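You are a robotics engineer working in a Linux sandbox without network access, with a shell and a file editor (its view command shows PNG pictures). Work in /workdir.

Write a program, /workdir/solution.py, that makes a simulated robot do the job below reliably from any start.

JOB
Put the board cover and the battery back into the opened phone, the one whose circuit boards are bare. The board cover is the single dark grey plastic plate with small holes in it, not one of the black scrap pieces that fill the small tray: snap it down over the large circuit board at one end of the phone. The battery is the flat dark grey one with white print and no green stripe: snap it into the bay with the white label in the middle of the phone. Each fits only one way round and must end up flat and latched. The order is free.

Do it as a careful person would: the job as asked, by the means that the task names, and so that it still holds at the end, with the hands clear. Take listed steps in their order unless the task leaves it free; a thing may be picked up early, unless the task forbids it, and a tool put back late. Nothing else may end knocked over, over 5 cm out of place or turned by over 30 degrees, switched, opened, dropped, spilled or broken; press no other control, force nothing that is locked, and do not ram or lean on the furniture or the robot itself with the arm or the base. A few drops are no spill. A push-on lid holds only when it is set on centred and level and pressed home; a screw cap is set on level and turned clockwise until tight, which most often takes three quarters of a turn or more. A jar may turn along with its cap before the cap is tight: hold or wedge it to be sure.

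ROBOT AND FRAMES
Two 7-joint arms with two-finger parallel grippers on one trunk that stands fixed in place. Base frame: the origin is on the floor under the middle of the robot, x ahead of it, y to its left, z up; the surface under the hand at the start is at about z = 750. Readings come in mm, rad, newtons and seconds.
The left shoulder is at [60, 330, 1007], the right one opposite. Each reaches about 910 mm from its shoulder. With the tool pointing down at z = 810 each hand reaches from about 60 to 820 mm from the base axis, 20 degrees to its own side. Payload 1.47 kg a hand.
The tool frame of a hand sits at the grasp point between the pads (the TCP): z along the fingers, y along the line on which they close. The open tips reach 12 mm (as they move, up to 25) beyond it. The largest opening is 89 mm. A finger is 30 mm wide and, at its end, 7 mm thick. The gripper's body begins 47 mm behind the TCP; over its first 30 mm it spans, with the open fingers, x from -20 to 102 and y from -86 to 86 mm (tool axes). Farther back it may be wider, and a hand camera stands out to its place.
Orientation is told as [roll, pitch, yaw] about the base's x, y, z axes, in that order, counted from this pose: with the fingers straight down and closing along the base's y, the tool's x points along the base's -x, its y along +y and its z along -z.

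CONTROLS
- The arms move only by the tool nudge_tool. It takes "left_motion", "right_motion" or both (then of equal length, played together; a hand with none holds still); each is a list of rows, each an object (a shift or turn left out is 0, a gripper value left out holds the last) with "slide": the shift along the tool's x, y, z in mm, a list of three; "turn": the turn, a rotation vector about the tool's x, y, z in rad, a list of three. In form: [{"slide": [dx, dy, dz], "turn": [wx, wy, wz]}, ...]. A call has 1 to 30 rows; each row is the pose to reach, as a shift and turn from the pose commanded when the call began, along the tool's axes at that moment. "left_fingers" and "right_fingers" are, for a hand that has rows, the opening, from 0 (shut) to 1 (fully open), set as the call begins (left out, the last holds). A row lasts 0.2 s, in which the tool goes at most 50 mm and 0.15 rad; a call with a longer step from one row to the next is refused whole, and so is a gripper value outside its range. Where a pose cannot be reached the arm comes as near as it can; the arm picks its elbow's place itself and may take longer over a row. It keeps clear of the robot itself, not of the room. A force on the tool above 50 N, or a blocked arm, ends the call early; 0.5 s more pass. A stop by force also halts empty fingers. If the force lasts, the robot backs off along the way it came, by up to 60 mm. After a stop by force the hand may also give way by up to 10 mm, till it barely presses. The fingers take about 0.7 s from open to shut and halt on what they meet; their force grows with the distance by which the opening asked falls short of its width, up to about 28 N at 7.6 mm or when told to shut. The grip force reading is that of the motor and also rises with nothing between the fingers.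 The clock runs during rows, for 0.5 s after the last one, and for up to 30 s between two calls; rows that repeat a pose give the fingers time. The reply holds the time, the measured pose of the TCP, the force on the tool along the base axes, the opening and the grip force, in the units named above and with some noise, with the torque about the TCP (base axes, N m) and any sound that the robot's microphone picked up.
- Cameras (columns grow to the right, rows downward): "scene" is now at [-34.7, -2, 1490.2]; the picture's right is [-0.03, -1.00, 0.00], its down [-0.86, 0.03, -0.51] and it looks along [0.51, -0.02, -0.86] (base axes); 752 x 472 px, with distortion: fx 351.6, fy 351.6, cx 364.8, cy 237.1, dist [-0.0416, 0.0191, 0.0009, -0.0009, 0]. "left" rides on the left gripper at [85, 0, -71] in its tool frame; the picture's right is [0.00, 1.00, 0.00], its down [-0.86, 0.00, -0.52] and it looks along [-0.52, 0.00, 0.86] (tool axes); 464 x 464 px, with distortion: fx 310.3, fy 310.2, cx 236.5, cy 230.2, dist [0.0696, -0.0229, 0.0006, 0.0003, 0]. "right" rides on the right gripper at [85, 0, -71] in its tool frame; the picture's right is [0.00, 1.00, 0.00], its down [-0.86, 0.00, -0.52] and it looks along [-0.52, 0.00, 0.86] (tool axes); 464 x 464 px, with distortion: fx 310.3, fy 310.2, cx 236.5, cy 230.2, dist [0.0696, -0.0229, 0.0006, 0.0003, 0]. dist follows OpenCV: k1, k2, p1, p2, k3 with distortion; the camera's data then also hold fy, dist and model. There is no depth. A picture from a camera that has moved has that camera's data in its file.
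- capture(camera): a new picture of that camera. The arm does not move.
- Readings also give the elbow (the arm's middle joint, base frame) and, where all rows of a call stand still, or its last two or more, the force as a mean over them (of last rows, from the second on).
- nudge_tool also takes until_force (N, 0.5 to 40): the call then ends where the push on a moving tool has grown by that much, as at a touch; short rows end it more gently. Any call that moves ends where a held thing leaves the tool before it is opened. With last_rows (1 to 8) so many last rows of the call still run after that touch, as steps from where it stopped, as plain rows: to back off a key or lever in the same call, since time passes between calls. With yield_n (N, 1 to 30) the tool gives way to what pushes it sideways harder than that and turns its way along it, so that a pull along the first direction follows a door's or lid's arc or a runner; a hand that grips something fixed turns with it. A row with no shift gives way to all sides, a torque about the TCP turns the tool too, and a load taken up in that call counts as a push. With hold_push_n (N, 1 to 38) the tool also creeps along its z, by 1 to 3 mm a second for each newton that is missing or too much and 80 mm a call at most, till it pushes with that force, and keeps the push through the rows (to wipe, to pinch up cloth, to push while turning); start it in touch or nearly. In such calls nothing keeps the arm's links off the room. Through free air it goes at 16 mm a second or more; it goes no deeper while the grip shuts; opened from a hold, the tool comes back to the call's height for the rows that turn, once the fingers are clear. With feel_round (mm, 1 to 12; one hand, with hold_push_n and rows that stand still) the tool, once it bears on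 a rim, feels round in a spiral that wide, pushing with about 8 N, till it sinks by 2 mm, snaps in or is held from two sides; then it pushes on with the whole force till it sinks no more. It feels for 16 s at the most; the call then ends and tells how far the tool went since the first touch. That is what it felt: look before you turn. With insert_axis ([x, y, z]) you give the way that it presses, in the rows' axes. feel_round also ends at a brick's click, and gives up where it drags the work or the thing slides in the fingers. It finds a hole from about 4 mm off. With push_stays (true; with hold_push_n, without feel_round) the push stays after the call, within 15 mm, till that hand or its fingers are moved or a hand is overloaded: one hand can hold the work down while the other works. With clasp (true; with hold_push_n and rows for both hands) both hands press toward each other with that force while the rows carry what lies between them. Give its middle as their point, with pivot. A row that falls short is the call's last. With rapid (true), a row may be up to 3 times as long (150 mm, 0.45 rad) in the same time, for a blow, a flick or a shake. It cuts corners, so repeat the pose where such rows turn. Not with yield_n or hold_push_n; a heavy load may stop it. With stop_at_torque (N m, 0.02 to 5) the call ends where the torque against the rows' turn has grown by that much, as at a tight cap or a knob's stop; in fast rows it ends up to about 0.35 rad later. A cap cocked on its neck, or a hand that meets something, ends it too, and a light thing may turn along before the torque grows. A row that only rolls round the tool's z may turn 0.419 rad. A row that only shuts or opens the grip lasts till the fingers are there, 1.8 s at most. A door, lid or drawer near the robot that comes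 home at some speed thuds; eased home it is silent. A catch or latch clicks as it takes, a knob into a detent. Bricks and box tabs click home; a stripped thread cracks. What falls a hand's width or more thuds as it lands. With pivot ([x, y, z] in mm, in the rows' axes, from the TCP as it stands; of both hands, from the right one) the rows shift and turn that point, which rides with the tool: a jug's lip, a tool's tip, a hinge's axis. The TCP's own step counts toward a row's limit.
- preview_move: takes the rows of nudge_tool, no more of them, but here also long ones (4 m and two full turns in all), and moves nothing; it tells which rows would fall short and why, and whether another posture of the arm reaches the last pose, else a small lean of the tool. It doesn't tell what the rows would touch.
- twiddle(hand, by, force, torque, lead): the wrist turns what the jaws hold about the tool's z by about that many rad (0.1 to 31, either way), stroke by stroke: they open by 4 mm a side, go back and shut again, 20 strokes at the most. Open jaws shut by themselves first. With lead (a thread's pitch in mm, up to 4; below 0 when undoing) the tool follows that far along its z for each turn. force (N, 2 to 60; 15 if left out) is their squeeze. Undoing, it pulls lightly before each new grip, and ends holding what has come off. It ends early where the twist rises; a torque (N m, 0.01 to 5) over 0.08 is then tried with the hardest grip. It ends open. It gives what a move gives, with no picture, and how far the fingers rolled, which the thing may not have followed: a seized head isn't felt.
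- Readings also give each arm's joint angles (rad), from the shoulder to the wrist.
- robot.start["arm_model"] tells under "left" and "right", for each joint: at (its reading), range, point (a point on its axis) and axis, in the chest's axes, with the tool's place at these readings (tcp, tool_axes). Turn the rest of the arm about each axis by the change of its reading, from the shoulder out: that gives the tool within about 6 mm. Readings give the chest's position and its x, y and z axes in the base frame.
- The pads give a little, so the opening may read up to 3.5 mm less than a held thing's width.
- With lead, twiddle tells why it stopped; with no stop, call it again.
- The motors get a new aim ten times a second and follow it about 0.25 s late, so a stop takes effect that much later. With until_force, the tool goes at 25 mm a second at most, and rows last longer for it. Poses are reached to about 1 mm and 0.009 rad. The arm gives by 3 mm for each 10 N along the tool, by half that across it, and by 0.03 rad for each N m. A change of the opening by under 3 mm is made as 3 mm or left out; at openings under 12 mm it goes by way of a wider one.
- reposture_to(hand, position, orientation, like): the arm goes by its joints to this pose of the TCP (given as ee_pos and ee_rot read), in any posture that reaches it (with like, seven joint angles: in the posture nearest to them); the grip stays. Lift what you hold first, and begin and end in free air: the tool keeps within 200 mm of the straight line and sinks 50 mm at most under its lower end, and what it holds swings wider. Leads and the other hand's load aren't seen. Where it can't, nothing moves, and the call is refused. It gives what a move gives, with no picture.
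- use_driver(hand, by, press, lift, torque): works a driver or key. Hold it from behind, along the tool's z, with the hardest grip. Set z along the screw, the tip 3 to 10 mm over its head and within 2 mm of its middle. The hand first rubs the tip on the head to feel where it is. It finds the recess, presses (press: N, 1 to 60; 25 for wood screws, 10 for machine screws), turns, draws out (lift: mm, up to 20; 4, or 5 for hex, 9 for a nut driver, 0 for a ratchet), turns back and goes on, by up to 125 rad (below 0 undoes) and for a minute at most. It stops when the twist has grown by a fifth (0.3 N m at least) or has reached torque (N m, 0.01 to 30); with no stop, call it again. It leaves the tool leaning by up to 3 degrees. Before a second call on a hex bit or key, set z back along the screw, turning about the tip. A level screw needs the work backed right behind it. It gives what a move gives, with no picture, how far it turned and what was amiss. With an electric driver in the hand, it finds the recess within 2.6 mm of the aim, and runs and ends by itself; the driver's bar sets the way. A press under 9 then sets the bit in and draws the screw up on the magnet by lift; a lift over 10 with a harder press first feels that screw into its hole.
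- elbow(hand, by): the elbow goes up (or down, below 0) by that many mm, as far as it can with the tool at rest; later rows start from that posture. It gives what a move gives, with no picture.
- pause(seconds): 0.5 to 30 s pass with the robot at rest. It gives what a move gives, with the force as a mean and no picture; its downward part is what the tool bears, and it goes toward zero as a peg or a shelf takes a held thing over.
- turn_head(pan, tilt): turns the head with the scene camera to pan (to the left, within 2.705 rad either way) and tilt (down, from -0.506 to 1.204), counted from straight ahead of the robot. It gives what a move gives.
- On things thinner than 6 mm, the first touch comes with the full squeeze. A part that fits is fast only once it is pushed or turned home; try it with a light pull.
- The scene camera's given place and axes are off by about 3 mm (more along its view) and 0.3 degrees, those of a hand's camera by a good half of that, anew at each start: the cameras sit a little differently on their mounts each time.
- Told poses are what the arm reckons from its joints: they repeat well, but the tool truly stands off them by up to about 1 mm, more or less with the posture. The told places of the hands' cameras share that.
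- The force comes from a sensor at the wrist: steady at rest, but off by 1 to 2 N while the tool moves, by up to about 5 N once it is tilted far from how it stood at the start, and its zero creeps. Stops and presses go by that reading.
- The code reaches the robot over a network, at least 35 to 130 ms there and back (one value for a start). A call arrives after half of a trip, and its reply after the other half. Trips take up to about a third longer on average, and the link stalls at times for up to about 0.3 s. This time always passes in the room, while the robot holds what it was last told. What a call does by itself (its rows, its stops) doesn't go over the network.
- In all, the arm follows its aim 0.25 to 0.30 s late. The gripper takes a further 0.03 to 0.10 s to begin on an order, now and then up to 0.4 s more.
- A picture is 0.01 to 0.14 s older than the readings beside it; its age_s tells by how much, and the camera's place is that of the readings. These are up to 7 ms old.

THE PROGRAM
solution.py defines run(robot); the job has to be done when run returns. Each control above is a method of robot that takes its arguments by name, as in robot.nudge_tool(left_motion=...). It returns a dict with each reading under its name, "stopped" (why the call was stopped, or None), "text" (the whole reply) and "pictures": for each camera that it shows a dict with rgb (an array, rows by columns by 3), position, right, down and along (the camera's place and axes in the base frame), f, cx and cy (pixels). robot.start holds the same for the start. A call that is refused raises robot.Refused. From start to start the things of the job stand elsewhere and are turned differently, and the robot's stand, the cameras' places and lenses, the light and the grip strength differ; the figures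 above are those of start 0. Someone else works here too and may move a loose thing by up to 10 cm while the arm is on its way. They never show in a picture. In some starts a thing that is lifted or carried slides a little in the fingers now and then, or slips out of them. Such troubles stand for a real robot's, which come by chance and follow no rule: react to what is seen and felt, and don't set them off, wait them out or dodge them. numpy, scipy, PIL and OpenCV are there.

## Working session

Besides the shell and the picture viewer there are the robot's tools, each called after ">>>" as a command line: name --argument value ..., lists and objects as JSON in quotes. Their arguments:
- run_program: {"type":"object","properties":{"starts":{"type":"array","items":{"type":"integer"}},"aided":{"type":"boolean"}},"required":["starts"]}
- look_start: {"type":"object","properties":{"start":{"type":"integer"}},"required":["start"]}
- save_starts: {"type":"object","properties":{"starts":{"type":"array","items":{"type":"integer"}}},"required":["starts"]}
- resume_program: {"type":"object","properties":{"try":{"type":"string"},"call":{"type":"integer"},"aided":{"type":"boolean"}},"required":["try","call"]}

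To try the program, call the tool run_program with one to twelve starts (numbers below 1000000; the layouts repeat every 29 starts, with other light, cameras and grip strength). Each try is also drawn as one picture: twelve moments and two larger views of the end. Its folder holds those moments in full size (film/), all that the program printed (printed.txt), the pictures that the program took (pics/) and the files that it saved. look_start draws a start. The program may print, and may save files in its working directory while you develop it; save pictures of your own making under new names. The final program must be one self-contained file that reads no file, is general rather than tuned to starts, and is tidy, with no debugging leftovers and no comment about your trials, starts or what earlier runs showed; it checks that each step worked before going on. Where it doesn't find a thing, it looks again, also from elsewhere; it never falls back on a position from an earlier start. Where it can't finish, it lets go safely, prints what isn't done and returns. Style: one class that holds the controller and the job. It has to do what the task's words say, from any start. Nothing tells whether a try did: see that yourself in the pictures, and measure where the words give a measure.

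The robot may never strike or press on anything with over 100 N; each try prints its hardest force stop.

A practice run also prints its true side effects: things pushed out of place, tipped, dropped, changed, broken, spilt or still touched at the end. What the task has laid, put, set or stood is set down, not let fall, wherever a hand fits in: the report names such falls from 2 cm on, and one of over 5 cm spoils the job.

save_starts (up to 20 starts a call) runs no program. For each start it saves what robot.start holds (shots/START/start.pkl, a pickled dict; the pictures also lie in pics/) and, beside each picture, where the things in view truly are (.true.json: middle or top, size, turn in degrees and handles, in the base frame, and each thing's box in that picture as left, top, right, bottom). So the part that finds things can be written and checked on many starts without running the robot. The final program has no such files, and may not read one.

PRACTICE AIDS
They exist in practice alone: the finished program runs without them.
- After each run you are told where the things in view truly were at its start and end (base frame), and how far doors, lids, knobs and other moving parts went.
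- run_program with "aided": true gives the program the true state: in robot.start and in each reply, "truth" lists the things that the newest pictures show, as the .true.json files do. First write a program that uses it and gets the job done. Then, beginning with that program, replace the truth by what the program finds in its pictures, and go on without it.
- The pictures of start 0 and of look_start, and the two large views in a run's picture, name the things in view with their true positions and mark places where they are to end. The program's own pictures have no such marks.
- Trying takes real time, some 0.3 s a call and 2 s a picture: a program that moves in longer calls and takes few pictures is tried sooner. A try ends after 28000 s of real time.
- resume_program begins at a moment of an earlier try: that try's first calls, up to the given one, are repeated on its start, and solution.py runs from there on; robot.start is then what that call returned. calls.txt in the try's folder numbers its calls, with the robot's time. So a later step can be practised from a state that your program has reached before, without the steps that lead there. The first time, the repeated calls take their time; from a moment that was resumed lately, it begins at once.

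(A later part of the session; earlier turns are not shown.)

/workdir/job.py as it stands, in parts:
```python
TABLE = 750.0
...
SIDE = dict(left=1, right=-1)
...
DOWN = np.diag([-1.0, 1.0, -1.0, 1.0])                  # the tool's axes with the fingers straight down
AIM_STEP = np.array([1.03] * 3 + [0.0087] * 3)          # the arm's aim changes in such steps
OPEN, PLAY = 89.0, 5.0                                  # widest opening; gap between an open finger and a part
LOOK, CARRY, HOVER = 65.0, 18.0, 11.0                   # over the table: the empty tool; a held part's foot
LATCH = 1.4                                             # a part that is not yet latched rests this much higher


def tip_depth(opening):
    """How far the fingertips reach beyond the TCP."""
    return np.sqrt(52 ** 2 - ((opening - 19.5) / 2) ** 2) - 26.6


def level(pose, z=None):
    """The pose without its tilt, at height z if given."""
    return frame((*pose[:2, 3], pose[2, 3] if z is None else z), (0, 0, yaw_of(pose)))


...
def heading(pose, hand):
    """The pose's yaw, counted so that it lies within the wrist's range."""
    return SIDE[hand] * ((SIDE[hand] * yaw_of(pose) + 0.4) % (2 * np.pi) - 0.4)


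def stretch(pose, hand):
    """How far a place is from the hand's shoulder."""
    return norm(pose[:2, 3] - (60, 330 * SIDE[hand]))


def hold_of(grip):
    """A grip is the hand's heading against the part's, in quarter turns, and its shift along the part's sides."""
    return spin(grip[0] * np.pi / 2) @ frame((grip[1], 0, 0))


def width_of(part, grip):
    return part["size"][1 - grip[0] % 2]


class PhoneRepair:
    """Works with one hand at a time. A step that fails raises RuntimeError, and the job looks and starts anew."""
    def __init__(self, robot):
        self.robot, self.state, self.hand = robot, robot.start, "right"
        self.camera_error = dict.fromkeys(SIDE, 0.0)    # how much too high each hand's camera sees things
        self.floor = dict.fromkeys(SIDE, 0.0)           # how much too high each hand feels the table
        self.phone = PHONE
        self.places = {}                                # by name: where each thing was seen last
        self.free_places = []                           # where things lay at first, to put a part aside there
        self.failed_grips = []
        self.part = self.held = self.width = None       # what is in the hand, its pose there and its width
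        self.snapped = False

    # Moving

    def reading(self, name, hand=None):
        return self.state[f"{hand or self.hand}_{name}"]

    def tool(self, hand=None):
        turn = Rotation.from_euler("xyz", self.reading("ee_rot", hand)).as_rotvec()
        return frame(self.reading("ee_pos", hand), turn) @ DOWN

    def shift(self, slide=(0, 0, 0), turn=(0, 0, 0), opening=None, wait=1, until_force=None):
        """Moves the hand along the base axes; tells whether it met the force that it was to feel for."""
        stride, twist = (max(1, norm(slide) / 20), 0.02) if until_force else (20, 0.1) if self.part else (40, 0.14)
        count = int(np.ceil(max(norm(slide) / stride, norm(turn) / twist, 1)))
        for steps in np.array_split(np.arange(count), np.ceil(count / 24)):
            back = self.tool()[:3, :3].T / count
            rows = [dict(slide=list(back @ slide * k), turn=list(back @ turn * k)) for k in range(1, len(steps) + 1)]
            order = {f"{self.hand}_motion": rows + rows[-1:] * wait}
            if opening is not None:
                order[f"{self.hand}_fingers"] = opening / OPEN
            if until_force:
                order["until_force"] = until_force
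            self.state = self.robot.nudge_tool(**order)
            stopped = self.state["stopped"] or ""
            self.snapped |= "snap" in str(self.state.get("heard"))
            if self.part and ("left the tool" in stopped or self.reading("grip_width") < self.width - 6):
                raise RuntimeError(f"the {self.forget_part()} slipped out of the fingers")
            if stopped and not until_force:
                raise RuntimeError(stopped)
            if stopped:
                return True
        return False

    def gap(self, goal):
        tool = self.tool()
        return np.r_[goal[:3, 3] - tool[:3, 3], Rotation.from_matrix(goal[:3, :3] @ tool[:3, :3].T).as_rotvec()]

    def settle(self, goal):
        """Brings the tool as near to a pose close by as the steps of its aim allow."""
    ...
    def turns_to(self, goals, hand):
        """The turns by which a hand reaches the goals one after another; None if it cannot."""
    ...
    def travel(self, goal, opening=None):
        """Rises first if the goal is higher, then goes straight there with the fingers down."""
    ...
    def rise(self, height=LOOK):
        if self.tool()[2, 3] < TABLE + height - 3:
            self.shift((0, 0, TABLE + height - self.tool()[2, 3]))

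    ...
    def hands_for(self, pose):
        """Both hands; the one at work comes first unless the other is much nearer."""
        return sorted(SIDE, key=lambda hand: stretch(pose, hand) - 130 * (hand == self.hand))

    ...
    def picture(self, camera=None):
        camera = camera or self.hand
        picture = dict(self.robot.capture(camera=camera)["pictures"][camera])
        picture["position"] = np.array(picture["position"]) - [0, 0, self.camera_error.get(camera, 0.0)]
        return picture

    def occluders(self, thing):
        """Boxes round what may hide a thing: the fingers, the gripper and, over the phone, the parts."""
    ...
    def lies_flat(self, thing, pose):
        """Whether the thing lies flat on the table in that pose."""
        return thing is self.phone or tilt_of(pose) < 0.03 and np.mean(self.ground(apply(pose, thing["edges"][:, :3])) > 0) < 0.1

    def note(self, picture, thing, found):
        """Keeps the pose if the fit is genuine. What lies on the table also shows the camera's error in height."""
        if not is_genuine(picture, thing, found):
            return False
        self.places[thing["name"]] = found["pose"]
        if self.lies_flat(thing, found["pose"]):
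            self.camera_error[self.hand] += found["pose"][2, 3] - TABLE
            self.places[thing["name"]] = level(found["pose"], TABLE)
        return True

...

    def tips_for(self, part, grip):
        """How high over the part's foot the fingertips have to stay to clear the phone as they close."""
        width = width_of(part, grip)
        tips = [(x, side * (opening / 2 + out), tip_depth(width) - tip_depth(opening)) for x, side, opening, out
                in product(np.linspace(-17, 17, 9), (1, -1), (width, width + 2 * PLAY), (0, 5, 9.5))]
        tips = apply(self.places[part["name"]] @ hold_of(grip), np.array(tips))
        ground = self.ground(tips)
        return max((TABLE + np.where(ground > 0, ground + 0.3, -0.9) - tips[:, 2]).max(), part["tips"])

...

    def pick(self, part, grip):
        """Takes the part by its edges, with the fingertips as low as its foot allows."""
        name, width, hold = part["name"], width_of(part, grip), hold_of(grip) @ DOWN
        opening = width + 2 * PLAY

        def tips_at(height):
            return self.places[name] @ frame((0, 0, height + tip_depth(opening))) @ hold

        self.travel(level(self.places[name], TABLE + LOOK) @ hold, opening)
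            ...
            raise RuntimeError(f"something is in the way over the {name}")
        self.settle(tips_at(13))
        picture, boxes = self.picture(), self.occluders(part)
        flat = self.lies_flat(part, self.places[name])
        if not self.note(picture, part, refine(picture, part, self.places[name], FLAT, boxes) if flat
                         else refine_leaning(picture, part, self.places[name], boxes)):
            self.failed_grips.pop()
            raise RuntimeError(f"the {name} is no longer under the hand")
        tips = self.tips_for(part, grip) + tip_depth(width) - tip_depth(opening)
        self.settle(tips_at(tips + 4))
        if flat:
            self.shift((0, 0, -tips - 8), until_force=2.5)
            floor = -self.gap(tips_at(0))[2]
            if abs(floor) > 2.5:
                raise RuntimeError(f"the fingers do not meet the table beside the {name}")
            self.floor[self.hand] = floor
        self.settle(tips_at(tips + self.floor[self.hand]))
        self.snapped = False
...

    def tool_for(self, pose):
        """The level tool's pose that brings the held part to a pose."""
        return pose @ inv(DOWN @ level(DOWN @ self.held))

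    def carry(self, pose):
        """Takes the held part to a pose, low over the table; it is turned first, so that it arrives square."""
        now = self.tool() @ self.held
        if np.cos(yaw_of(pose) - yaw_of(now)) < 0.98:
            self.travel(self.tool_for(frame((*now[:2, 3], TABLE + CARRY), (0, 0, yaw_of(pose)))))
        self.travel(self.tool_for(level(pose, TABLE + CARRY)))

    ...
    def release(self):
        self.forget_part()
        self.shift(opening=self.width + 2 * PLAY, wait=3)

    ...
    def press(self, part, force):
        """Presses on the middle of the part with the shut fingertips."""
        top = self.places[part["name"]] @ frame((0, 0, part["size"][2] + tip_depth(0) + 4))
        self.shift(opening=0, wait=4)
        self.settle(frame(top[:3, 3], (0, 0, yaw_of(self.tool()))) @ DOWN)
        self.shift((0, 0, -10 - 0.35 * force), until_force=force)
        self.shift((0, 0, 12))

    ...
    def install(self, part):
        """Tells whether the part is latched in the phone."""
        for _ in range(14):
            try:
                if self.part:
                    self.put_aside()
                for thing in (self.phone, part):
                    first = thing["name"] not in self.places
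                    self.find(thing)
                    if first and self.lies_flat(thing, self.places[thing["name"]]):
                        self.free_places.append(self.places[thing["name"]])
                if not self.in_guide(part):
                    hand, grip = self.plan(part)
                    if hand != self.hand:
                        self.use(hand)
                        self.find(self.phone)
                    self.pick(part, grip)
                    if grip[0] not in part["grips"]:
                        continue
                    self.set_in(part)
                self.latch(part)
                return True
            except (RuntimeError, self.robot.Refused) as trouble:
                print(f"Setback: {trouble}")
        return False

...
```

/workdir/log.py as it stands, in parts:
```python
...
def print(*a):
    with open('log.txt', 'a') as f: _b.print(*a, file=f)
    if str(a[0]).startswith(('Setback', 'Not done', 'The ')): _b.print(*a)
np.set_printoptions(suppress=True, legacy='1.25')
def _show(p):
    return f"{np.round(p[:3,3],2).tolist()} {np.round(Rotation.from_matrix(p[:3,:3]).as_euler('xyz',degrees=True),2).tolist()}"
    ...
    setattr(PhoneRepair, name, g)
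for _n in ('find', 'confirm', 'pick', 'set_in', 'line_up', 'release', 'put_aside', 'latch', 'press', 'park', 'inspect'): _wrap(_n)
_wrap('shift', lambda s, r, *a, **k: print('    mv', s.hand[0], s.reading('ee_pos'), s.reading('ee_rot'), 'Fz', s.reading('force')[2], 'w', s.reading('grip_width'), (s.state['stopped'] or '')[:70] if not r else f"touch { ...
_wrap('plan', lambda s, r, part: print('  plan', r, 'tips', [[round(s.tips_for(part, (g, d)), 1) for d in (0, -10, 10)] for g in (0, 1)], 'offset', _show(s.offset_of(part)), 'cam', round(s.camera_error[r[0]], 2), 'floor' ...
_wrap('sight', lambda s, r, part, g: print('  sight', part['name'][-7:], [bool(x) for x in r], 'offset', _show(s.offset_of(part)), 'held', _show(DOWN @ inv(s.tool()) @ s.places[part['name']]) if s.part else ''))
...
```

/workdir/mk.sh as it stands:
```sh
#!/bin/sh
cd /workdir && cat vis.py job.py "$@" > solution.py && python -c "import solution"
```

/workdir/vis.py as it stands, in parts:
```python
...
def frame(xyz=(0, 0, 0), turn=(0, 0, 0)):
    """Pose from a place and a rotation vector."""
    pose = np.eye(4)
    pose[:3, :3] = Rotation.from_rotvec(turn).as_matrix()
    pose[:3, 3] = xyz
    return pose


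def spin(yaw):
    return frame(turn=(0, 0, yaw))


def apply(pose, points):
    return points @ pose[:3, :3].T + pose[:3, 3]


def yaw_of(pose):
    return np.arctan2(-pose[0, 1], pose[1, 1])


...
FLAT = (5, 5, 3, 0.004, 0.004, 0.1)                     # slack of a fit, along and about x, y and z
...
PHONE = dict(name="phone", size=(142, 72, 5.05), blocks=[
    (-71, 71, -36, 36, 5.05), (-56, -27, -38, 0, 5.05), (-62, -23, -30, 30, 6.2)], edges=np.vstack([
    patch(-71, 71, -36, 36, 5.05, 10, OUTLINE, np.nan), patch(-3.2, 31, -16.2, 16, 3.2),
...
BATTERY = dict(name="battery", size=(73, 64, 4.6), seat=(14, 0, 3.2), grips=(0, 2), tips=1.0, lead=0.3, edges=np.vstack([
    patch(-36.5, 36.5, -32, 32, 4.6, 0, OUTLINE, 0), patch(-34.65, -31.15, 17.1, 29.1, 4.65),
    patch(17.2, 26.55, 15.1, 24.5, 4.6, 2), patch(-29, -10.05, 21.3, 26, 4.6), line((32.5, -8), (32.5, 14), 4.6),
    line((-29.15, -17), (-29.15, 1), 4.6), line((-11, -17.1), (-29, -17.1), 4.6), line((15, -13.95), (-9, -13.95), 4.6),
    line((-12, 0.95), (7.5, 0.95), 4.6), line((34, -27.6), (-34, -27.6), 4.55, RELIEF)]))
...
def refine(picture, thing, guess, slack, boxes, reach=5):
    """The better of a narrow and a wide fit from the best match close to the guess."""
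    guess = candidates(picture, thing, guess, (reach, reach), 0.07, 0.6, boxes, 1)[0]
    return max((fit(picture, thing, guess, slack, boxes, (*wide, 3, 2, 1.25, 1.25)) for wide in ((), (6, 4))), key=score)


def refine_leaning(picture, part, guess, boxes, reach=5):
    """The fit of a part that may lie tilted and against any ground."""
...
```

>>> run_program --starts '[0]'

```text
start 0: the program ran to its end; ended at 310 s after 258 calls; force stops 0; side effects: none; picture: runs/020_start0/film.png
truly, at the start (base frame, mm): opened phone middle [595.0, 83.0, 753.0], turned 116.0 degrees; old phone battery middle [490.0, -100.0, 753.0], turned 90.0 degrees; black board cover middle [490.0, 100.0, 752.0], turned 90.0 degrees; metal spudger middle [631.0, -180.0, 754.0], turned -158.0 degrees; blue double brush middle [638.0, -153.0, 759.0], turned -63.0 degrees; curved tweezers middle [621.0, -230.0, 758.0], turned 138.0 degrees; curved tweezers leg middle [630.0, -229.0, 756.0], turned to -0.0 degrees (shut 0.0, open 6.0); speaker module middle [750.0, 330.0, 752.0], turned -90.0 degrees; precision screwdriver middle [694.0, -93.0, 757.0], turned -144.0 degrees; charger switch middle [625.0, -399.0, 770.0], slid to 0.0 (shut 0.0, open 14.0); white back cover middle [718.0, 96.0, 754.0], turned 136.0 degrees; flat wooden brush middle [761.0, -166.0, 754.0], turned -7.0 degrees; bottle cap middle [839.0, -75.0, 901.0], turned -90.0 degrees; black desk bin middle [783.0, 502.0, 810.0], turned -90.0 degrees; screwdriver swivel middle [750.0, -52.0, 758.0], turned to 0.0 degrees (shut 0.0, open 360.0)
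truly, at the end (base frame, mm): opened phone middle [591.0, 84.0, 753.0], turned 116.0 degrees; new phone battery middle [500.0, -550.0, 753.0], turned -78.0 degrees; charger switch middle [625.0, -399.0, 770.0], slid to 0.0 (shut 0.0, open 14.0); steel parts dish middle [510.0, -670.0, 771.0], turned -90.0 degrees; battery charger middle [664.0, -434.0, 758.0], turned -90.0 degrees; curved tweezers middle [621.0, -230.0, 758.0], turned 138.0 degrees; black board cover middle [493.0, 108.0, 752.0], turned 91.0 degrees; curved tweezers leg middle [630.0, -229.0, 756.0], turned to -0.0 degrees (shut 0.0, open 6.0); old phone battery middle [490.0, -100.0, 753.0], turned 90.0 degrees; metal spudger middle [631.0, -180.0, 754.0], turned -158.0 degrees; blue double brush middle [638.0, -153.0, 759.0], turned -63.0 degrees
truly, parts that move: curved tweezers leg turns from 0 (shut) to 6 (open) degrees: -0 at the start, -0 to -0 on the way, -0 at the end; charger switch slides from 0 (shut) to 14 (open) mm: 0 at the start, 0 to 0 on the way, 0 at the end; screwdriver swivel turns from 0 (shut) to 360 (open) degrees: 0 at the start, 0 to 0 on the way, 0 at the end; phone power key slides from 0 (shut) to 1 (open) mm: -0 at the start, -0 to -0 on the way, -0 at the end; long volume key slides from 0 (shut) to 1 (open) mm: -0 at the start, -0 to -0 on the way, -0 at the end
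Setback floor -0.11 [0.0, 0.2, 0.2] 54.8
Setback (1, 0) h 1.05 squeeze 1.5 (46.4, 2.0, 3.0, 2.65) then 46.1 lifted -0.2 tilt 0.5
Setback (1, 0) h 0.65 squeeze 3.5 (47.6, 10.9, 0.2, 0.75) then 47.6 lifted 5.7 tilt 0.5
Setback (1, 0) h 0.95 squeeze 9 (38.3, 1.8, 6.1, 4.15) then 38.0 lifted -0.2 tilt 0.7
Setback (1, 0) h 1.85 squeeze 1.5 (46.1, 0.1, 2.5, 2.85) then 46.1 lifted 0.2 tilt 0.5
Setback (1, 0) h 2.15 squeeze 3.5 (44.1, 0.2, 2.6, 3.95) then 44.1 lifted -0.1 tilt 0.5
Setback (1, 0) h 1.95 squeeze 9 (38.0, 0.1, 4.5, 4.45) then 38.0 lifted -0.1 tilt 0.4
Setback (1, 0) h 2.95 squeeze 1.5 (46.4, 0.2, 0.9, 3.15) then 46.1 lifted 0.2 tilt 0.6
Setback (1, 0) h 2.65 squeeze 3.5 (44.4, 0.6, 2.6, 3.85) then 44.1 lifted -0.0 tilt 0.5
Setback (1, 0) h 2.95 squeeze 9 (38.0, 0.1, 2.9, 4.35) then 38.3 lifted -0.2 tilt 0.5
Setback floor 3.7 [0.2, 0.5, 1.2] 77.7
Setback (0, 0) h 0.54 squeeze 1.5 (68.4, 0.1, 0.1, 0.94) then 68.4 lifted 0.3 tilt 0.3
Setback (0, 0) h 1.74 squeeze 3.5 (66.4, 0.0, 0.0, 1.74) then 66.4 lifted 0.0 tilt 0.2
Setback (0, 0) h 1.14 squeeze 9 (61.5, 1.7, 3.7, 2.94) then 61.2 lifted -0.0 tilt 0.4
Setback (0, 0) h 1.94 squeeze 1.5 (68.4, 0.0, 0.0, 1.94) then 68.4 lifted 0.1 tilt 0.2
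Setback (0, 0) h 1.94 squeeze 3.5 (66.4, 0.0, 0.2, 1.94) then 66.4 lifted 0.2 tilt 0.1
Setback (0, 0) h 2.34 squeeze 9 (61.2, 0.1, 0.3, 2.34) then 61.2 lifted -0.3 tilt 0.2
Setback (0, 0) h 2.94 squeeze 1.5 (68.4, 0.0, 0.1, 2.94) then 68.4 lifted -0.1 tilt 0.2
Setback (0, 0) h 2.04 squeeze 3.5 (66.4, 0.9, 0.5, 2.24) then 66.4 lifted -0.4 tilt 0.2
Setback (0, 0) h 2.04 squeeze 9 (61.2, 0.3, 0.4, 2.14) then 61.2 lifted -0.1 tilt 0.2
```

```bash
cd /workdir && cp job.py job_v2.py && cat > /tmp/e.py <<'E'
s=open('job.py').read()
def rep(a,b,n=1):
    global s
    assert s.count(a)==n,(a,s.count(a))
    s=s.replace(a,b)
rep('''LATCH = 1.4                                             # a part that is not yet latched rests this much higher
''','''LATCH = 1.4                                             # a part that is not yet latched rests this much higher
BITE = 3.1                                              # the rounded fingertips must reach this far below a part's top
ROUNDS = 30                                             # attempts at one part
''')
rep('''    def shift(self, slide=(0, 0, 0), turn=(0, 0, 0), opening=None, wait=1, until_force=None):
        """Moves the hand along the base axes; tells whether it met the force that it was to feel for."""
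        stride, twist = (max(1, norm(slide) / 20), 0.02) if until_force else (20, 0.1) if self.part else (40, 0.14)
''','''    def shift(self, slide=(0, 0, 0), turn=(0, 0, 0), opening=None, wait=1, **feel):
        """Moves the hand along the base axes; tells whether it met the force that it was to feel for."""
        stride, twist = (max(1, norm(slide) / 20), 0.02) if feel else (20, 0.1) if self.part else (40, 0.14)
''')
rep('''            if until_force:
                order["until_force"] = until_force
            self.state = self.robot.nudge_tool(**order)
''','''            self.state = self.robot.nudge_tool(**order, **feel)
''')
rep('''if stopped and not until_force:''','''if stopped and "until_force" not in feel:''')
a=s.index('    def tips_for(self'); b=s.index('    def pick(self')
s=s[:a]+'''    def obstacle(self, part, grip):
        """How high over the part's foot the phone keeps the fingertips as they close."""
        width = width_of(part, grip)
        tips = [(x, side * (opening / 2 + out), tip_depth(width) - tip_depth(opening)) for x, side, opening, out
                in product(np.linspace(-17, 17, 9), (1, -1), (width, width + 2 * PLAY), (0, 5, 9.5))]
        tips = apply(self.places[part["name"]] @ hold_of(grip), np.array(tips))
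        ground = self.ground(tips)
        return np.max(TABLE + ground - tips[:, 2], where=ground > 0, initial=-np.inf)

    def plan(self, part):
        """The hand and grip that take the part deep enough and bring it to its seat with the least ado, if any."""
        lying, seat = self.places[part["name"]], self.places["phone"] @ frame(part["seat"])
        options = []
        for grip in product(range(4), range(-30, 31, 10)):
            spare, hold = part["size"][2] - BITE - self.obstacle(part, grip), hold_of(grip) @ DOWN
            if spare < len(self.failed_grips) or abs(grip[1]) > part["size"][grip[0] % 2] / 2 - 3:
                continue
            goals = [level(lying, TABLE + 22) @ hold]
            if grip[0] in part["grips"]:
                goals += [frame(goals[0][:3, 3]) @ spin(yaw_of(seat)) @ spin(yaw_of(hold)) @ DOWN,
                          level(seat, TABLE + 26) @ hold]
            for rank, hand in enumerate(self.hands_for(seat)):
                turned = [SIDE[hand] * heading(goal, hand) for goal in goals]
                cost = (2 * max(1 - spare, 0) + abs(grip[1]) / 12 + 3 * (grip[0] not in part["grips"][:2]) + rank
                        + np.ptp(turned) / 2 + 3 * max(-min(turned), max(turned) - 5.2, 0)
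                        + max(stretch(seat, hand) - 700, 0) / 5 + 2 * self.failed_grips.count(grip[0] % 2))
                options.append((cost, hand, grip, goals))
        options.sort(key=lambda option: option[0])
        return next(((hand, grip) for _, hand, grip, goals in options if self.turns_to(goals, hand)), None)

    def fingertips_over(self, part, place):
        """Shuts the fingers and brings their tips just above a place on the part's top."""
        top = frame(place, (0, 0, yaw_of(self.tool()))) @ frame((0, 0, part["size"][2] + tip_depth(0) + 4))
        self.shift(opening=0, wait=4)
        self.settle(top @ DOWN)

    def slide_out(self, part):
        """Drags a part that lies too low for the fingers sideways, till it stands out over the phone's edge."""
        across, middle = self.places["phone"][:3, 1], self.places[part["name"]][:3, 3]
        aside = across @ (middle - self.places["phone"][:3, 3])
        side = np.sign(aside - 2 * across[0])
        self.fingertips_over(part, middle - 10 * side * across)
        self.shift((0, 0, -10), until_force=3)
        self.shift(side * across * max(28 - side * aside, 12), hold_push_n=3)
        self.rise()
        self.failed_grips.clear()

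'''+s[b:]
rep('''        tips = self.tips_for(part, grip) + tip_depth(width) - tip_depth(opening)
''','''        tips = max(self.obstacle(part, grip) - 0.8, part["tips"]) + tip_depth(width) - tip_depth(opening)
''')
rep('''        top = self.places[part["name"]] @ frame((0, 0, part["size"][2] + tip_depth(0) + 4))
        self.shift(opening=0, wait=4)
        self.settle(frame(top[:3, 3], (0, 0, yaw_of(self.tool()))) @ DOWN)
''','''        self.fingertips_over(part, self.places[part["name"]][:3, 3])
''')
rep('''for _ in range(14):''','''for _ in range(ROUNDS):''')
rep('''                    hand, grip = self.plan(part)
''','''                    choice = self.plan(part)
                    if choice is None:
                        self.slide_out(part)
                        continue
                    hand, grip = choice
''')
open('job.py','w').write(s)
l=open('log.py').read()
l=l.replace("[[round(s.tips_for(part, (g, d)), 1) for d in (0, -10, 10)] for g in (0, 1)]","r and round(s.obstacle(part, r[1]), 1)").replace("round(s.camera_error[r[0]], 2)","round(s.camera_error[s.hand], 2)").replace("round(s.floor[r[0]], 2), 'j7', s.reading('joint angles')[6]","round(s.floor[s.hand], 2), 'phone', _show(s.places['phone'])").replace("'park', 'inspect')","'park', 'inspect', 'slide_out')")
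l=l.replace("if str(a[0]).startswith(('Setback', 'Not done', 'The '))","if str(a[0]).startswith(('Not done', 'The '))")
open('log.py','w').write(l)
E
python < /tmp/e.py
cat > drop.py <<'E'


# ---- practice only: drop the parts over the phone ----
DROPS = {'board cover': 6, 'battery': 0}
_line_up = PhoneRepair.line_up
def _dropping(self, part):
    if not hasattr(self, 'rng'):
        self.rng, self.drops = np.random.default_rng(int(abs(self.robot.start['left_ee_pos'][0] * 10)) + 2), {}
    if self.drops.get(part['name'], 0) < DROPS[part['name']]:
        self.drops[part['name']] = self.drops.get(part['name'], 0) + 1
        for _ in range(40):
            x, y = self.rng.uniform(-70, 50), self.rng.normal(0, 14)
            aim = level(self.places['phone'], TABLE) @ frame((x, y, CARRY), (0, 0, self.rng.normal(0, 0.05)))
            if stretch(aim, self.hand) < 700 and aim[0, 3] > 490 and self.turns_to([self.tool_for(aim)], self.hand): break
        self.carry(aim)
        print('  DROP', part['name'], np.round([x, y]))
        self.release()
        raise RuntimeError('test drop')
    return _line_up(self, part)
PhoneRepair.line_up = _dropping
E
./mk.sh log.py drop.py
```

```text
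(no output)
```

>>> run_program --starts '[5,9]'

```text
start 5: the program ran to its end; ended at 3029 s after 3471 calls; force stops 0; side effects: phone was pushed out of place; picture: runs/021_start5/film.png
truly, at the start (base frame, mm): opened phone middle [664.0, 36.0, 753.0], turned 90.0 degrees; curved tweezers middle [671.0, -230.0, 758.0], turned 138.0 degrees; curved tweezers leg middle [680.0, -229.0, 756.0], turned to -0.0 degrees (shut 0.0, open 6.0); metal spudger middle [681.0, -180.0, 754.0], turned -158.0 degrees; charger switch middle [675.0, -399.0, 770.0], slid to 0.0 (shut 0.0, open 14.0); blue double brush middle [688.0, -153.0, 759.0], turned -63.0 degrees; old phone battery middle [540.0, -100.0, 753.0], turned 90.0 degrees; battery charger middle [714.0, -434.0, 758.0], turned -90.0 degrees; green toothbrush middle [823.0, -304.0, 758.0], turned -13.0 degrees; small speckled brush middle [836.0, -261.0, 753.0], turned 2.0 degrees; black board cover middle [540.0, 100.0, 752.0], turned 90.0 degrees; long maroon brush middle [830.0, -276.0, 755.0], turned 0.0 degrees; red screwdriver middle [856.0, -245.0, 757.0], turned 8.0 degrees; precision screwdriver middle [744.0, -93.0, 757.0], turned -144.0 degrees; flat wooden brush middle [811.0, -166.0, 754.0], turned -7.0 degrees; broad tweezers leg middle [837.0, -232.0, 756.0], turned to -0.0 degrees (shut 0.0, open 4.0)
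truly, at the end (base frame, mm): opened phone middle [717.0, 13.0, 753.0], turned 92.0 degrees; new phone battery middle [550.0, -550.0, 753.0], turned -78.0 degrees; charger switch middle [675.0, -399.0, 770.0], slid to 0.0 (shut 0.0, open 14.0); steel parts dish middle [560.0, -670.0, 771.0], turned -90.0 degrees; old phone battery middle [541.0, -101.0, 753.0], turned 90.0 degrees; battery charger middle [714.0, -434.0, 758.0], turned -90.0 degrees; curved tweezers middle [671.0, -230.0, 758.0], turned 138.0 degrees; curved tweezers leg middle [680.0, -230.0, 756.0], turned to -0.0 degrees (shut 0.0, open 6.0)
truly, parts that move: curved tweezers leg turns from 0 (shut) to 6 (open) degrees: -0 at the start, -0 to -0 on the way, -0 at the end; charger switch slides from 0 (shut) to 14 (open) mm: 0 at the start, 0 to 0 on the way, 0 at the end; broad tweezers leg turns from 0 (shut) to 4 (open) degrees: -0 at the start, -0 to -0 on the way, -0 at the end; long volume key slides from 0 (shut) to 1 (open) mm: -0 at the start, -0 to -0 on the way, -0 at the end; screwdriver swivel turns from 0 (shut) to 360 (open) degrees: 0 at the start, 0 to 0 on the way, 0 at the end; phone power key slides from 0 (shut) to 1 (open) mm: -0 at the start, -0 to -0 on the way, -0 at the end; straight tweezers leg turns from 0 (shut) to 8 (open) degrees: -0 at the start, -0 to -0 on the way, -0 at the end
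Not done: the board cover is not latched in the phone.
Not done: the battery is not latched in the phone.

start 9: the program ran to its end; ended at 2901 s after 2202 calls; force stops 0; side effects: phone was pushed out of place; picture: runs/021_start9/film.png
truly, at the start (base frame, mm): opened phone middle [602.0, 55.0, 753.0], turned 1.0 degrees; curved tweezers middle [621.0, -180.0, 758.0], turned 138.0 degrees; curved tweezers leg middle [631.0, -179.0, 756.0], turned to -0.0 degrees (shut 0.0, open 6.0); metal spudger middle [631.0, -130.0, 754.0], turned -158.0 degrees; blue double brush middle [638.0, -103.0, 759.0], turned -63.0 degrees; charger switch middle [625.0, -349.0, 770.0], slid to 0.0 (shut 0.0, open 14.0); old phone battery middle [490.0, -50.0, 753.0], turned 90.0 degrees; black board cover middle [490.0, 150.0, 752.0], turned 90.0 degrees; precision screwdriver middle [694.0, -43.0, 757.0], turned -144.0 degrees; green toothbrush middle [773.0, -254.0, 758.0], turned -13.0 degrees; battery charger middle [664.0, -384.0, 758.0], turned -90.0 degrees; small speckled brush middle [786.0, -211.0, 753.0], turned 2.0 degrees; flat wooden brush middle [761.0, -116.0, 754.0], turned -7.0 degrees; long maroon brush middle [781.0, -226.0, 755.0], turned 0.0 degrees; red screwdriver middle [806.0, -195.0, 757.0], turned 8.0 degrees; broad tweezers leg middle [787.0, -182.0, 756.0], turned to -0.0 degrees (shut 0.0, open 4.0)
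truly, at the end (base frame, mm): opened phone middle [605.0, 348.0, 753.0], turned 6.0 degrees; new phone battery middle [500.0, -500.0, 753.0], turned -78.0 degrees; long volume key middle [561.0, 307.0, 754.0], slid to -0.0 (shut 0.0, open 1.0); phone power key middle [577.0, 308.0, 754.0], slid to -0.0 (shut 0.0, open 1.0); steel parts dish middle [510.0, -620.0, 771.0], turned -90.0 degrees; charger switch middle [625.0, -349.0, 770.0], slid to 0.0 (shut 0.0, open 14.0); black board cover middle [619.0, 370.0, 756.0], turned 26.0 degrees; old phone battery middle [620.0, 349.0, 760.0], turned 6.0 degrees; battery charger middle [664.0, -384.0, 758.0], turned -90.0 degrees; curved tweezers middle [621.0, -180.0, 758.0], turned 138.0 degrees; curved tweezers leg middle [630.0, -180.0, 756.0], turned to -0.0 degrees (shut 0.0, open 6.0)
truly, parts that move: curved tweezers leg turns from 0 (shut) to 6 (open) degrees: -0 at the start, -0 to -0 on the way, -0 at the end; charger switch slides from 0 (shut) to 14 (open) mm: 0 at the start, 0 to 0 on the way, 0 at the end; broad tweezers leg turns from 0 (shut) to 4 (open) degrees: -0 at the start, -0 to -0 on the way, -0 at the end; screwdriver swivel turns from 0 (shut) to 360 (open) degrees: 0 at the start, 0 to 0 on the way, 0 at the end; long volume key slides from 0 (shut) to 1 (open) mm: -0 at the start, -0 to -0 on the way, -0 at the end; phone power key slides from 0 (shut) to 1 (open) mm: -0 at the start, -0 to -0 on the way, -0 at the end; straight tweezers leg turns from 0 (shut) to 8 (open) degrees: -0 at the start, -0 to -0 on the way, -0 at the end
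Not done: the board cover is not latched in the phone.
Not done: the battery is not latched in the phone.
```

```bash
cd /workdir && for s in 5 9; do echo == $s; grep -E "plan|Setback|DROP|^The|Not done|slide_out" runs/021_start$s/log.txt | sed -e 's/cam .* phone/ph/' | cut -c1-170 | head -42; done
```

```text
== 5
  plan ('left', (1, 0)) tips -inf offset [110.02, 124.17, -5.05] [0.0, 0.0, -0.06] ph [665.16, 35.92, 750.0] [0.0, 0.0, 89.89]
  DROP board cover [-45.   4.]
Setback: test drop
  plan ('left', (1, 0)) tips -0.7 offset [2.11, 1.87, 0.92] [-0.79, -0.05, -0.41] ph [663.72, 35.31, 750.0] [0.0, 0.0, 89.83]
  DROP board cover [-3. 10.]
Setback: test drop
  plan ('left', (0, -20)) tips 0.3 offset [39.21, 8.89, -0.32] [-0.13, 3.21, 1.99] ph [663.64, 36.26, 750.0] [0.0, 0.0, 89.72]
  DROP board cover [ 41. -20.]
Setback: test drop
  plan None tips None offset [86.17, -21.64, 0.53] [-2.63, -2.76, 0.89] ph [661.54, 37.33, 750.0] [0.0, 0.0, 89.6]
[115] slide_out board cover
  plan ('left', (1, -30)) tips -2.2 offset [87.74, -23.23, 0.6] [-2.89, -2.38, 2.57] ph [669.22, 37.1, 750.0] [0.0, 0.0, 87.18]
  DROP board cover [32. 10.]
Setback: test drop
  plan ('left', (0, 0)) tips -0.2 offset [77.02, 10.08, -0.75] [-1.66, -0.27, 4.4] ph [668.64, 36.17, 750.0] [0.0, 0.0, 87.16]
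  DROP board cover [-29.  -5.]
Setback: test drop
  plan ('left', (0, -10)) tips -0.2 offset [16.81, -4.88, 0.43] [0.29, 3.28, -0.51] ph [669.33, 37.27, 750.0] [0.0, 0.0, 87.14]
  DROP board cover [-18. -10.]
Setback: test drop
  plan None tips None offset [29.96, -7.98, -0.07] [-0.8, 3.52, -5.27] ph [670.17, 37.09, 750.0] [0.0, 0.0, 86.99]
[219] slide_out board cover
  plan None tips None offset [30.35, -9.88, 0.17] [-0.12, 3.17, -5.21] ph [686.59, 35.91, 750.0] [0.0, 0.0, 87.97]
[237] slide_out board cover
  plan None tips None offset [30.91, -12.24, -0.05] [-0.35, 3.08, -5.31] ph [701.53, 34.58, 750.0] [0.0, 0.0, 89.25]
[255] slide_out board cover
  plan None tips None offset [31.53, -13.93, -0.04] [-0.22, 3.05, -5.41] ph [710.65, 33.9, 750.0] [0.0, 0.0, 90.5]
[273] slide_out board cover
  plan None tips None offset [31.49, -14.05, -0.16] [-0.19, 3.39, -5.46] ph [710.97, 34.65, 750.0] [0.0, 0.0, 90.58]
[329] slide_out board cover
  plan None tips None offset [31.49, -14.68, -0.58] [-0.45, 3.33, -5.53] ph [711.68, 35.17, 750.0] [0.0, 0.0, 90.74]
[386] slide_out board cover
  plan None tips None offset [32.18, -15.12, -0.42] [-0.22, 3.0, -5.51] ph [712.04, 35.16, 750.0] [0.0, 0.0, 90.82]
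[443] slide_out board cover
  plan None tips None offset [32.66, -15.35, -0.73] [-0.42, 2.93, -5.58] ph [712.17, 35.32, 750.0] [0.0, 0.0, 90.81]
[502] slide_out board cover
  plan None tips None offset [33.13, -15.78, -0.22] [-0.21, 3.12, -5.45] ph [711.74, 35.05, 750.0] [0.0, 0.0, 90.78]
[560] slide_out board cover
  plan None tips None offset [31.58, -15.89, -0.17] [-0.26, 3.32, -5.23] ph [712.89, 19.12, 750.0] [0.0, 0.0, 91.16]
[620] slide_out board cover
Setback: the hand fell short of its pose
  plan None tips None offset [31.76, -15.8, -0.29] [-0.28, 3.17, -5.19] ph [712.83, 19.07, 750.0] [0.0, 0.0, 91.15]
== 9
  plan ('left', (1, 0)) tips -inf offset [-64.53, 96.09, -5.05] [0.0, 0.0, 89.28] ph [602.21, 55.5, 750.0] [0.0, 0.0, 0.67]
  DROP board cover [-1. 19.]
Setback: test drop
  plan None tips None offset [44.62, 19.75, -0.77] [-0.41, 1.45, 7.74] ph [602.63, 54.81, 750.0] [0.0, 0.0, 0.73]
[60] slide_out board cover
  plan ('left', (1, 30)) tips -inf offset [43.99, 32.26, -0.72] [-0.37, 1.45, 7.87] ph [602.78, 54.92, 750.0] [0.0, 0.0, 0.77]
  DROP board cover [-53.  13.]
Setback: test drop
  plan ('left', (2, 0)) tips -1.0 offset [-6.23, 13.77, 0.59] [-2.55, -0.58, -1.4] ph [602.76, 54.96, 750.0] [0.0, 0.0, 0.7]
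  DROP board cover [19.  5.]
Setback: test drop
  plan None tips None offset [64.33, 3.65, -1.29] [0.49, 0.22, -1.53] ph [603.24, 55.61, 750.0] [0.0, 0.0, 0.74]
[140] slide_out board cover
  plan None tips None offset [64.73, 12.15, -1.59] [0.62, 0.03, -0.73] ph [602.6, 70.15, 750.0] [0.0, 0.0, 1.15]
[160] slide_out board cover
  plan None tips None offset [63.89, 12.31, -1.56] [0.42, 0.08, 0.18] ph [602.66, 83.6, 750.0] [0.0, 0.0, 1.49]
[177] slide_out board cover
  plan None tips None offset [63.85, 12.48, -1.52] [0.39, 0.01, 0.95] ph [601.93, 96.59, 750.0] [0.0, 0.0, 1.78]
[196] slide_out board cover
  plan None tips None offset [63.31, 12.91, -1.43] [0.38, 0.16, 1.92] ph [602.11, 111.16, 750.0] [0.0, 0.0, 1.93]
[213] slide_out board cover
  plan None tips None offset [63.45, 13.62, -1.2] [0.39, -0.21, 2.98] ph [601.79, 124.53, 750.0] [0.0, 0.0, 2.07]
[230] slide_out board cover
  plan None tips None offset [63.8, 13.99, -1.56] [0.54, -0.11, 4.01] ph [601.49, 137.15, 750.0] [0.0, 0.0, 2.32]
[248] slide_out board cover
  plan None tips None offset [64.09, 14.41, -2.02] [0.53, 0.04, 4.94] ph [600.73, 149.23, 750.0] [0.0, 0.0, 2.6]
[266] slide_out board cover
  plan None tips None offset [64.36, 14.2, -1.3] [0.45, 0.1, 5.79] ph [600.11, 161.8, 750.0] [0.0, 0.0, 2.75]
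[284] slide_out board cover
  plan None tips None offset [63.9, 15.35, -1.14] [0.12, -0.08, 7.05] ph [600.11, 173.48, 750.0] [0.0, 0.0, 3.02]
[304] slide_out board cover
  plan None tips None offset [63.96, 15.63, -1.49] [0.71, -0.24, 7.8] ph [599.7, 183.78, 750.0] [0.0, 0.0, 3.32]
[321] slide_out board cover
  plan None tips None offset [63.25, 16.03, -1.49] [0.14, -0.07, 9.07] ph [599.52, 194.74, 750.0] [0.0, 0.0, 3.64]
[339] slide_out board cover
  plan None tips None offset [63.08, 16.68, -1.45] [0.33, -0.01, 10.04] ph [598.93, 205.58, 750.0] [0.0, 0.0, 3.69]
[356] slide_out board cover
  plan None tips None offset [62.42, 17.05, -1.72] [0.52, 0.0, 11.09] ph [598.92, 216.38, 750.0] [0.0, 0.0, 4.02]
[373] slide_out board cover
  plan None tips None offset [62.3, 17.61, -1.47] [-0.07, -0.2, 12.25] ph [598.31, 226.66, 750.0] [0.0, 0.0, 4.28]
[390] slide_out board cover
  plan None tips None offset [61.81, 18.08, -1.43] [0.27, -0.03, 13.14] ph [598.03, 237.05, 750.0] [0.0, 0.0, 4.42]
```

```bash
cd /workdir && cat > /tmp/e.py <<'E'
s=open('job.py').read()
def rep(a,b,n=1):
    global s
    assert s.count(a)==n,(a,s.count(a))
    s=s.replace(a,b)
rep('''OPEN, PLAY = 89.0, 5.0                                  # widest opening; gap between an open finger and a part
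''','''OPEN = 89.0                                             # the widest opening
PLAY, CLOSE_PLAY = 5.0, 2.2                             # between an open finger and a part: on the table, on the phone
''')
rep('''        self.camera_error = dict.fromkeys(SIDE, 0.0)    # how much too high each hand's camera sees things
''','''        self.bias = {hand: np.zeros(3) for hand in SIDE}    # how far off each hand's camera sees things, in tool axes
''')
rep('''        picture["position"] = np.array(picture["position"]) - [0, 0, self.camera_error.get(camera, 0.0)]
''','''        picture["position"] = np.array(picture["position"], float)
        if camera in SIDE:
            picture["position"] -= self.tool()[:3, :3] @ self.bias[camera]
''')
rep('''self.camera_error[self.hand] += found["pose"][2, 3] - TABLE''','''self.bias[self.hand][2] += TABLE - found["pose"][2, 3]''')
rep('''    def obstacle(self, part, grip):
        """How high over the part's foot the phone keeps the fingertips as they close."""
        width = width_of(part, grip)
        tips = [(x, side * (opening / 2 + out), tip_depth(width) - tip_depth(opening)) for x, side, opening, out
                in product(np.linspace(-17, 17, 9), (1, -1), (width, width + 2 * PLAY), (0, 5, 9.5))]
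''','''    def opening_for(self, part, grip):
        return width_of(part, grip) + 2 * (PLAY if self.lies_flat(part, self.places[part["name"]]) else CLOSE_PLAY)

    def obstacle(self, part, grip):
        """How high over the part's foot the phone keeps the fingertips as they close."""
        width = width_of(part, grip)
        tips = [(x, side * (opening / 2 + out), tip_depth(width) - tip_depth(opening)) for x, side, opening, out
                in product(np.linspace(-16.5, 16.5, 13), (1, -1), (width, self.opening_for(part, grip)), (0, 3.6, 7.2))]
''')
a=s.index('    def plan(self'); b=s.index('    def tool_for(self')
s=s[:a]+'''    def spare_depth(self, part, grip):
        """How much deeper than needed the fingertips get at the part's sides."""
        return min(part["size"][2] - BITE - self.obstacle(part, grip), 1.0)

    def plan(self, part):
        """The hand and grip that take the part deep enough and bring it to its seat with the least ado."""
        lying, seat = self.places[part["name"]], self.places["phone"] @ frame(part["seat"])
        options = []
        for grip in product(range(4), range(-30, 31, 5)):
            spare, hold = self.spare_depth(part, grip), hold_of(grip) @ DOWN
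            if spare < -2 or abs(grip[1]) > part["size"][grip[0] % 2] / 2 - 3:
                continue
            goals = [level(lying, TABLE + 22) @ hold]
            if grip[0] in part["grips"]:
                goals += [frame(goals[0][:3, 3]) @ spin(yaw_of(seat)) @ spin(yaw_of(hold)) @ DOWN,
                          level(seat, TABLE + 26) @ hold]
            for rank, hand in enumerate(self.hands_for(seat)):
                turned = [SIDE[hand] * heading(goal, hand) for goal in goals]
                cost = (-3 * spare + 8 * (spare < 0) + abs(grip[1]) / 12 + 3 * (grip[0] not in part["grips"][:2]) + rank
                        + np.ptp(turned) / 2 + 3 * max(-min(turned), max(turned) - 5.2, 0)
                        + max(stretch(seat, hand) - 700, 0) / 5
                        + sum(4 * ((grip[0] - other[0]) % 2 == 0) for other in self.failed_grips))
                options.append((cost, hand, grip, goals))
        for _, hand, grip, goals in sorted(options, key=lambda option: option[0]):
            if self.turns_to(goals, hand):
                return hand, grip
        raise RuntimeError(f"no hand can take the {part['name']} to its seat")

    def fingertips_over(self, part):
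        """Shuts the fingers and brings their tips just above the middle of the part."""
        top = self.places[part["name"]] @ frame((0, 0, part["size"][2] + tip_depth(0) + 4))
        self.shift(opening=0, wait=4)
        self.settle(frame(top[:3, 3], (0, 0, yaw_of(self.tool()))) @ DOWN)

    def make_room(self, part):
        """Slides a part that has sunk into the bay to its middle, so that a finger fits in at either end.

        Tells whether there was any call for it.
        """
        offset = inv(self.places["phone"] @ frame(BATTERY["seat"])) @ self.places[part["name"]]
        if self.slid or not 2 < abs(offset[0, 3]) < 22 or self.lies_flat(part, self.places[part["name"]]):
            return False
        self.slid = True
        self.fingertips_over(part)
        self.shift((0, 0, -10), until_force=3)
        self.shift(-offset[0, 3] * self.places["phone"][:3, 0], hold_push_n=3)
        self.rise()
        self.failed_grips.clear()
        return True

    def pick(self, part, grip):
        """Takes the part by its edges, with the fingertips as low as the ground allows."""
        name, width, opening = part["name"], width_of(part, grip), self.opening_for(part, grip)
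        flat, hold = self.lies_flat(part, self.places[name]), hold_of(grip) @ DOWN

        def tips_at(height):
            return self.places[name] @ frame((0, 0, height + tip_depth(opening))) @ hold

        def fit_again():
            picture, boxes = self.picture(), self.occluders(part)
            if flat:
                return picture, part, refine(picture, part, self.places[name], FLAT, boxes)
            return picture, part, refine_leaning(picture, part, self.places[name], boxes)

        self.travel(level(self.places[name], TABLE + LOOK) @ hold, opening)
        self.failed_grips.append(grip)
        if self.shift(self.gap(tips_at(13))[:3], until_force=6):
            raise RuntimeError(f"something is in the way over the {name}")
        self.settle(tips_at(13))
        if not self.note(*fit_again()):
            self.failed_grips.pop()
            raise RuntimeError(f"the {name} is no longer under the hand")
        tips = max(self.obstacle(part, grip) - 1.2, part["tips"]) + tip_depth(width) - tip_depth(opening)
        self.settle(tips_at(max(tips, 0) + 4.5))
        if flat:
            self.shift((0, 0, -tips - 8), until_force=2.5)
            floor = -self.gap(tips_at(0))[2]
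            if abs(floor) > 2.5:
                raise RuntimeError(f"the fingers do not meet the table beside the {name}")
            self.floor[self.hand] = floor
        self.settle(tips_at(tips + self.floor[self.hand]))
        self.snapped = False
        self.shift(opening=width - 9, wait=4)
        if not -2.5 < self.reading("grip_width") - width < 1:
            self.shift(opening=opening, wait=3)
            raise RuntimeError(f"the fingers did not get hold of the {name}")
        # The part now lies midway between the fingers, which shows the camera's error to the side.
        if flat and self.note(*fit_again()):
            self.bias[self.hand][1] += (inv(self.tool()) @ self.places[name])[1, 3]
        self.part, self.width, self.held = part, width, inv(self.tool()) @ self.places[name]
        self.held[1, 3] = 0.0
        self.failed_grips, self.slid = [], False
        self.shift((0, 0, TABLE + CARRY - self.places[name][2, 3]))

'''+s[b:]
rep('''self.fingertips_over(part, self.places[part["name"]][:3, 3])''','''self.fingertips_over(part)''')
rep('''                    choice = self.plan(part)
                    if choice is None:
                        self.slide_out(part)
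                        continue
                    hand, grip = choice
''','''                    hand, grip = self.plan(part)
                    if (self.failed_grips or self.spare_depth(part, grip) < 0) and self.make_room(part):
                        continue
''')
rep('''        self.snapped = False

    # Moving''','''        self.snapped = self.slid = False

    # Moving''')
open('job.py','w').write(s)
s=open('vis.py').read()
rep('''    (-71, 71, -36, 36, 5.05), (-56, -27, -38, 0, 5.05), (-62, -23, -30, 30, 6.2)], edges''','''    (-71, 71, -36, 36, 3.2), (-71, 71, 32, 36, 5.05), (-71, 71, -36, -32, 5.05), (50.6, 71, -36, 36, 5.05),
    (-71, -22.6, -36, 36, 5.05), (-62, -23, -30, 30, 6.2), (-56, -27, -38, -36, 5.05)], edges''')
open('vis.py','w').write(s)
l=open('log.py').read()
l=l.replace("round(s.camera_error[s.hand], 2)","np.round(s.bias[s.hand], 2)").replace("'slide_out')","'make_room')")
open('log.py','w').write(l)
E
python < /tmp/e.py; sed -i 's/^ROUNDS = 30 /ROUNDS = 16 /' job.py; cat >> drop.py <<'E'
_install = PhoneRepair.install
PhoneRepair.install = lambda s, part: _install(s, part) if DROPS[part['name']] >= 0 else True
DROPS['battery'] = -1
E
./mk.sh log.py drop.py
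```

```text
(no output)
```

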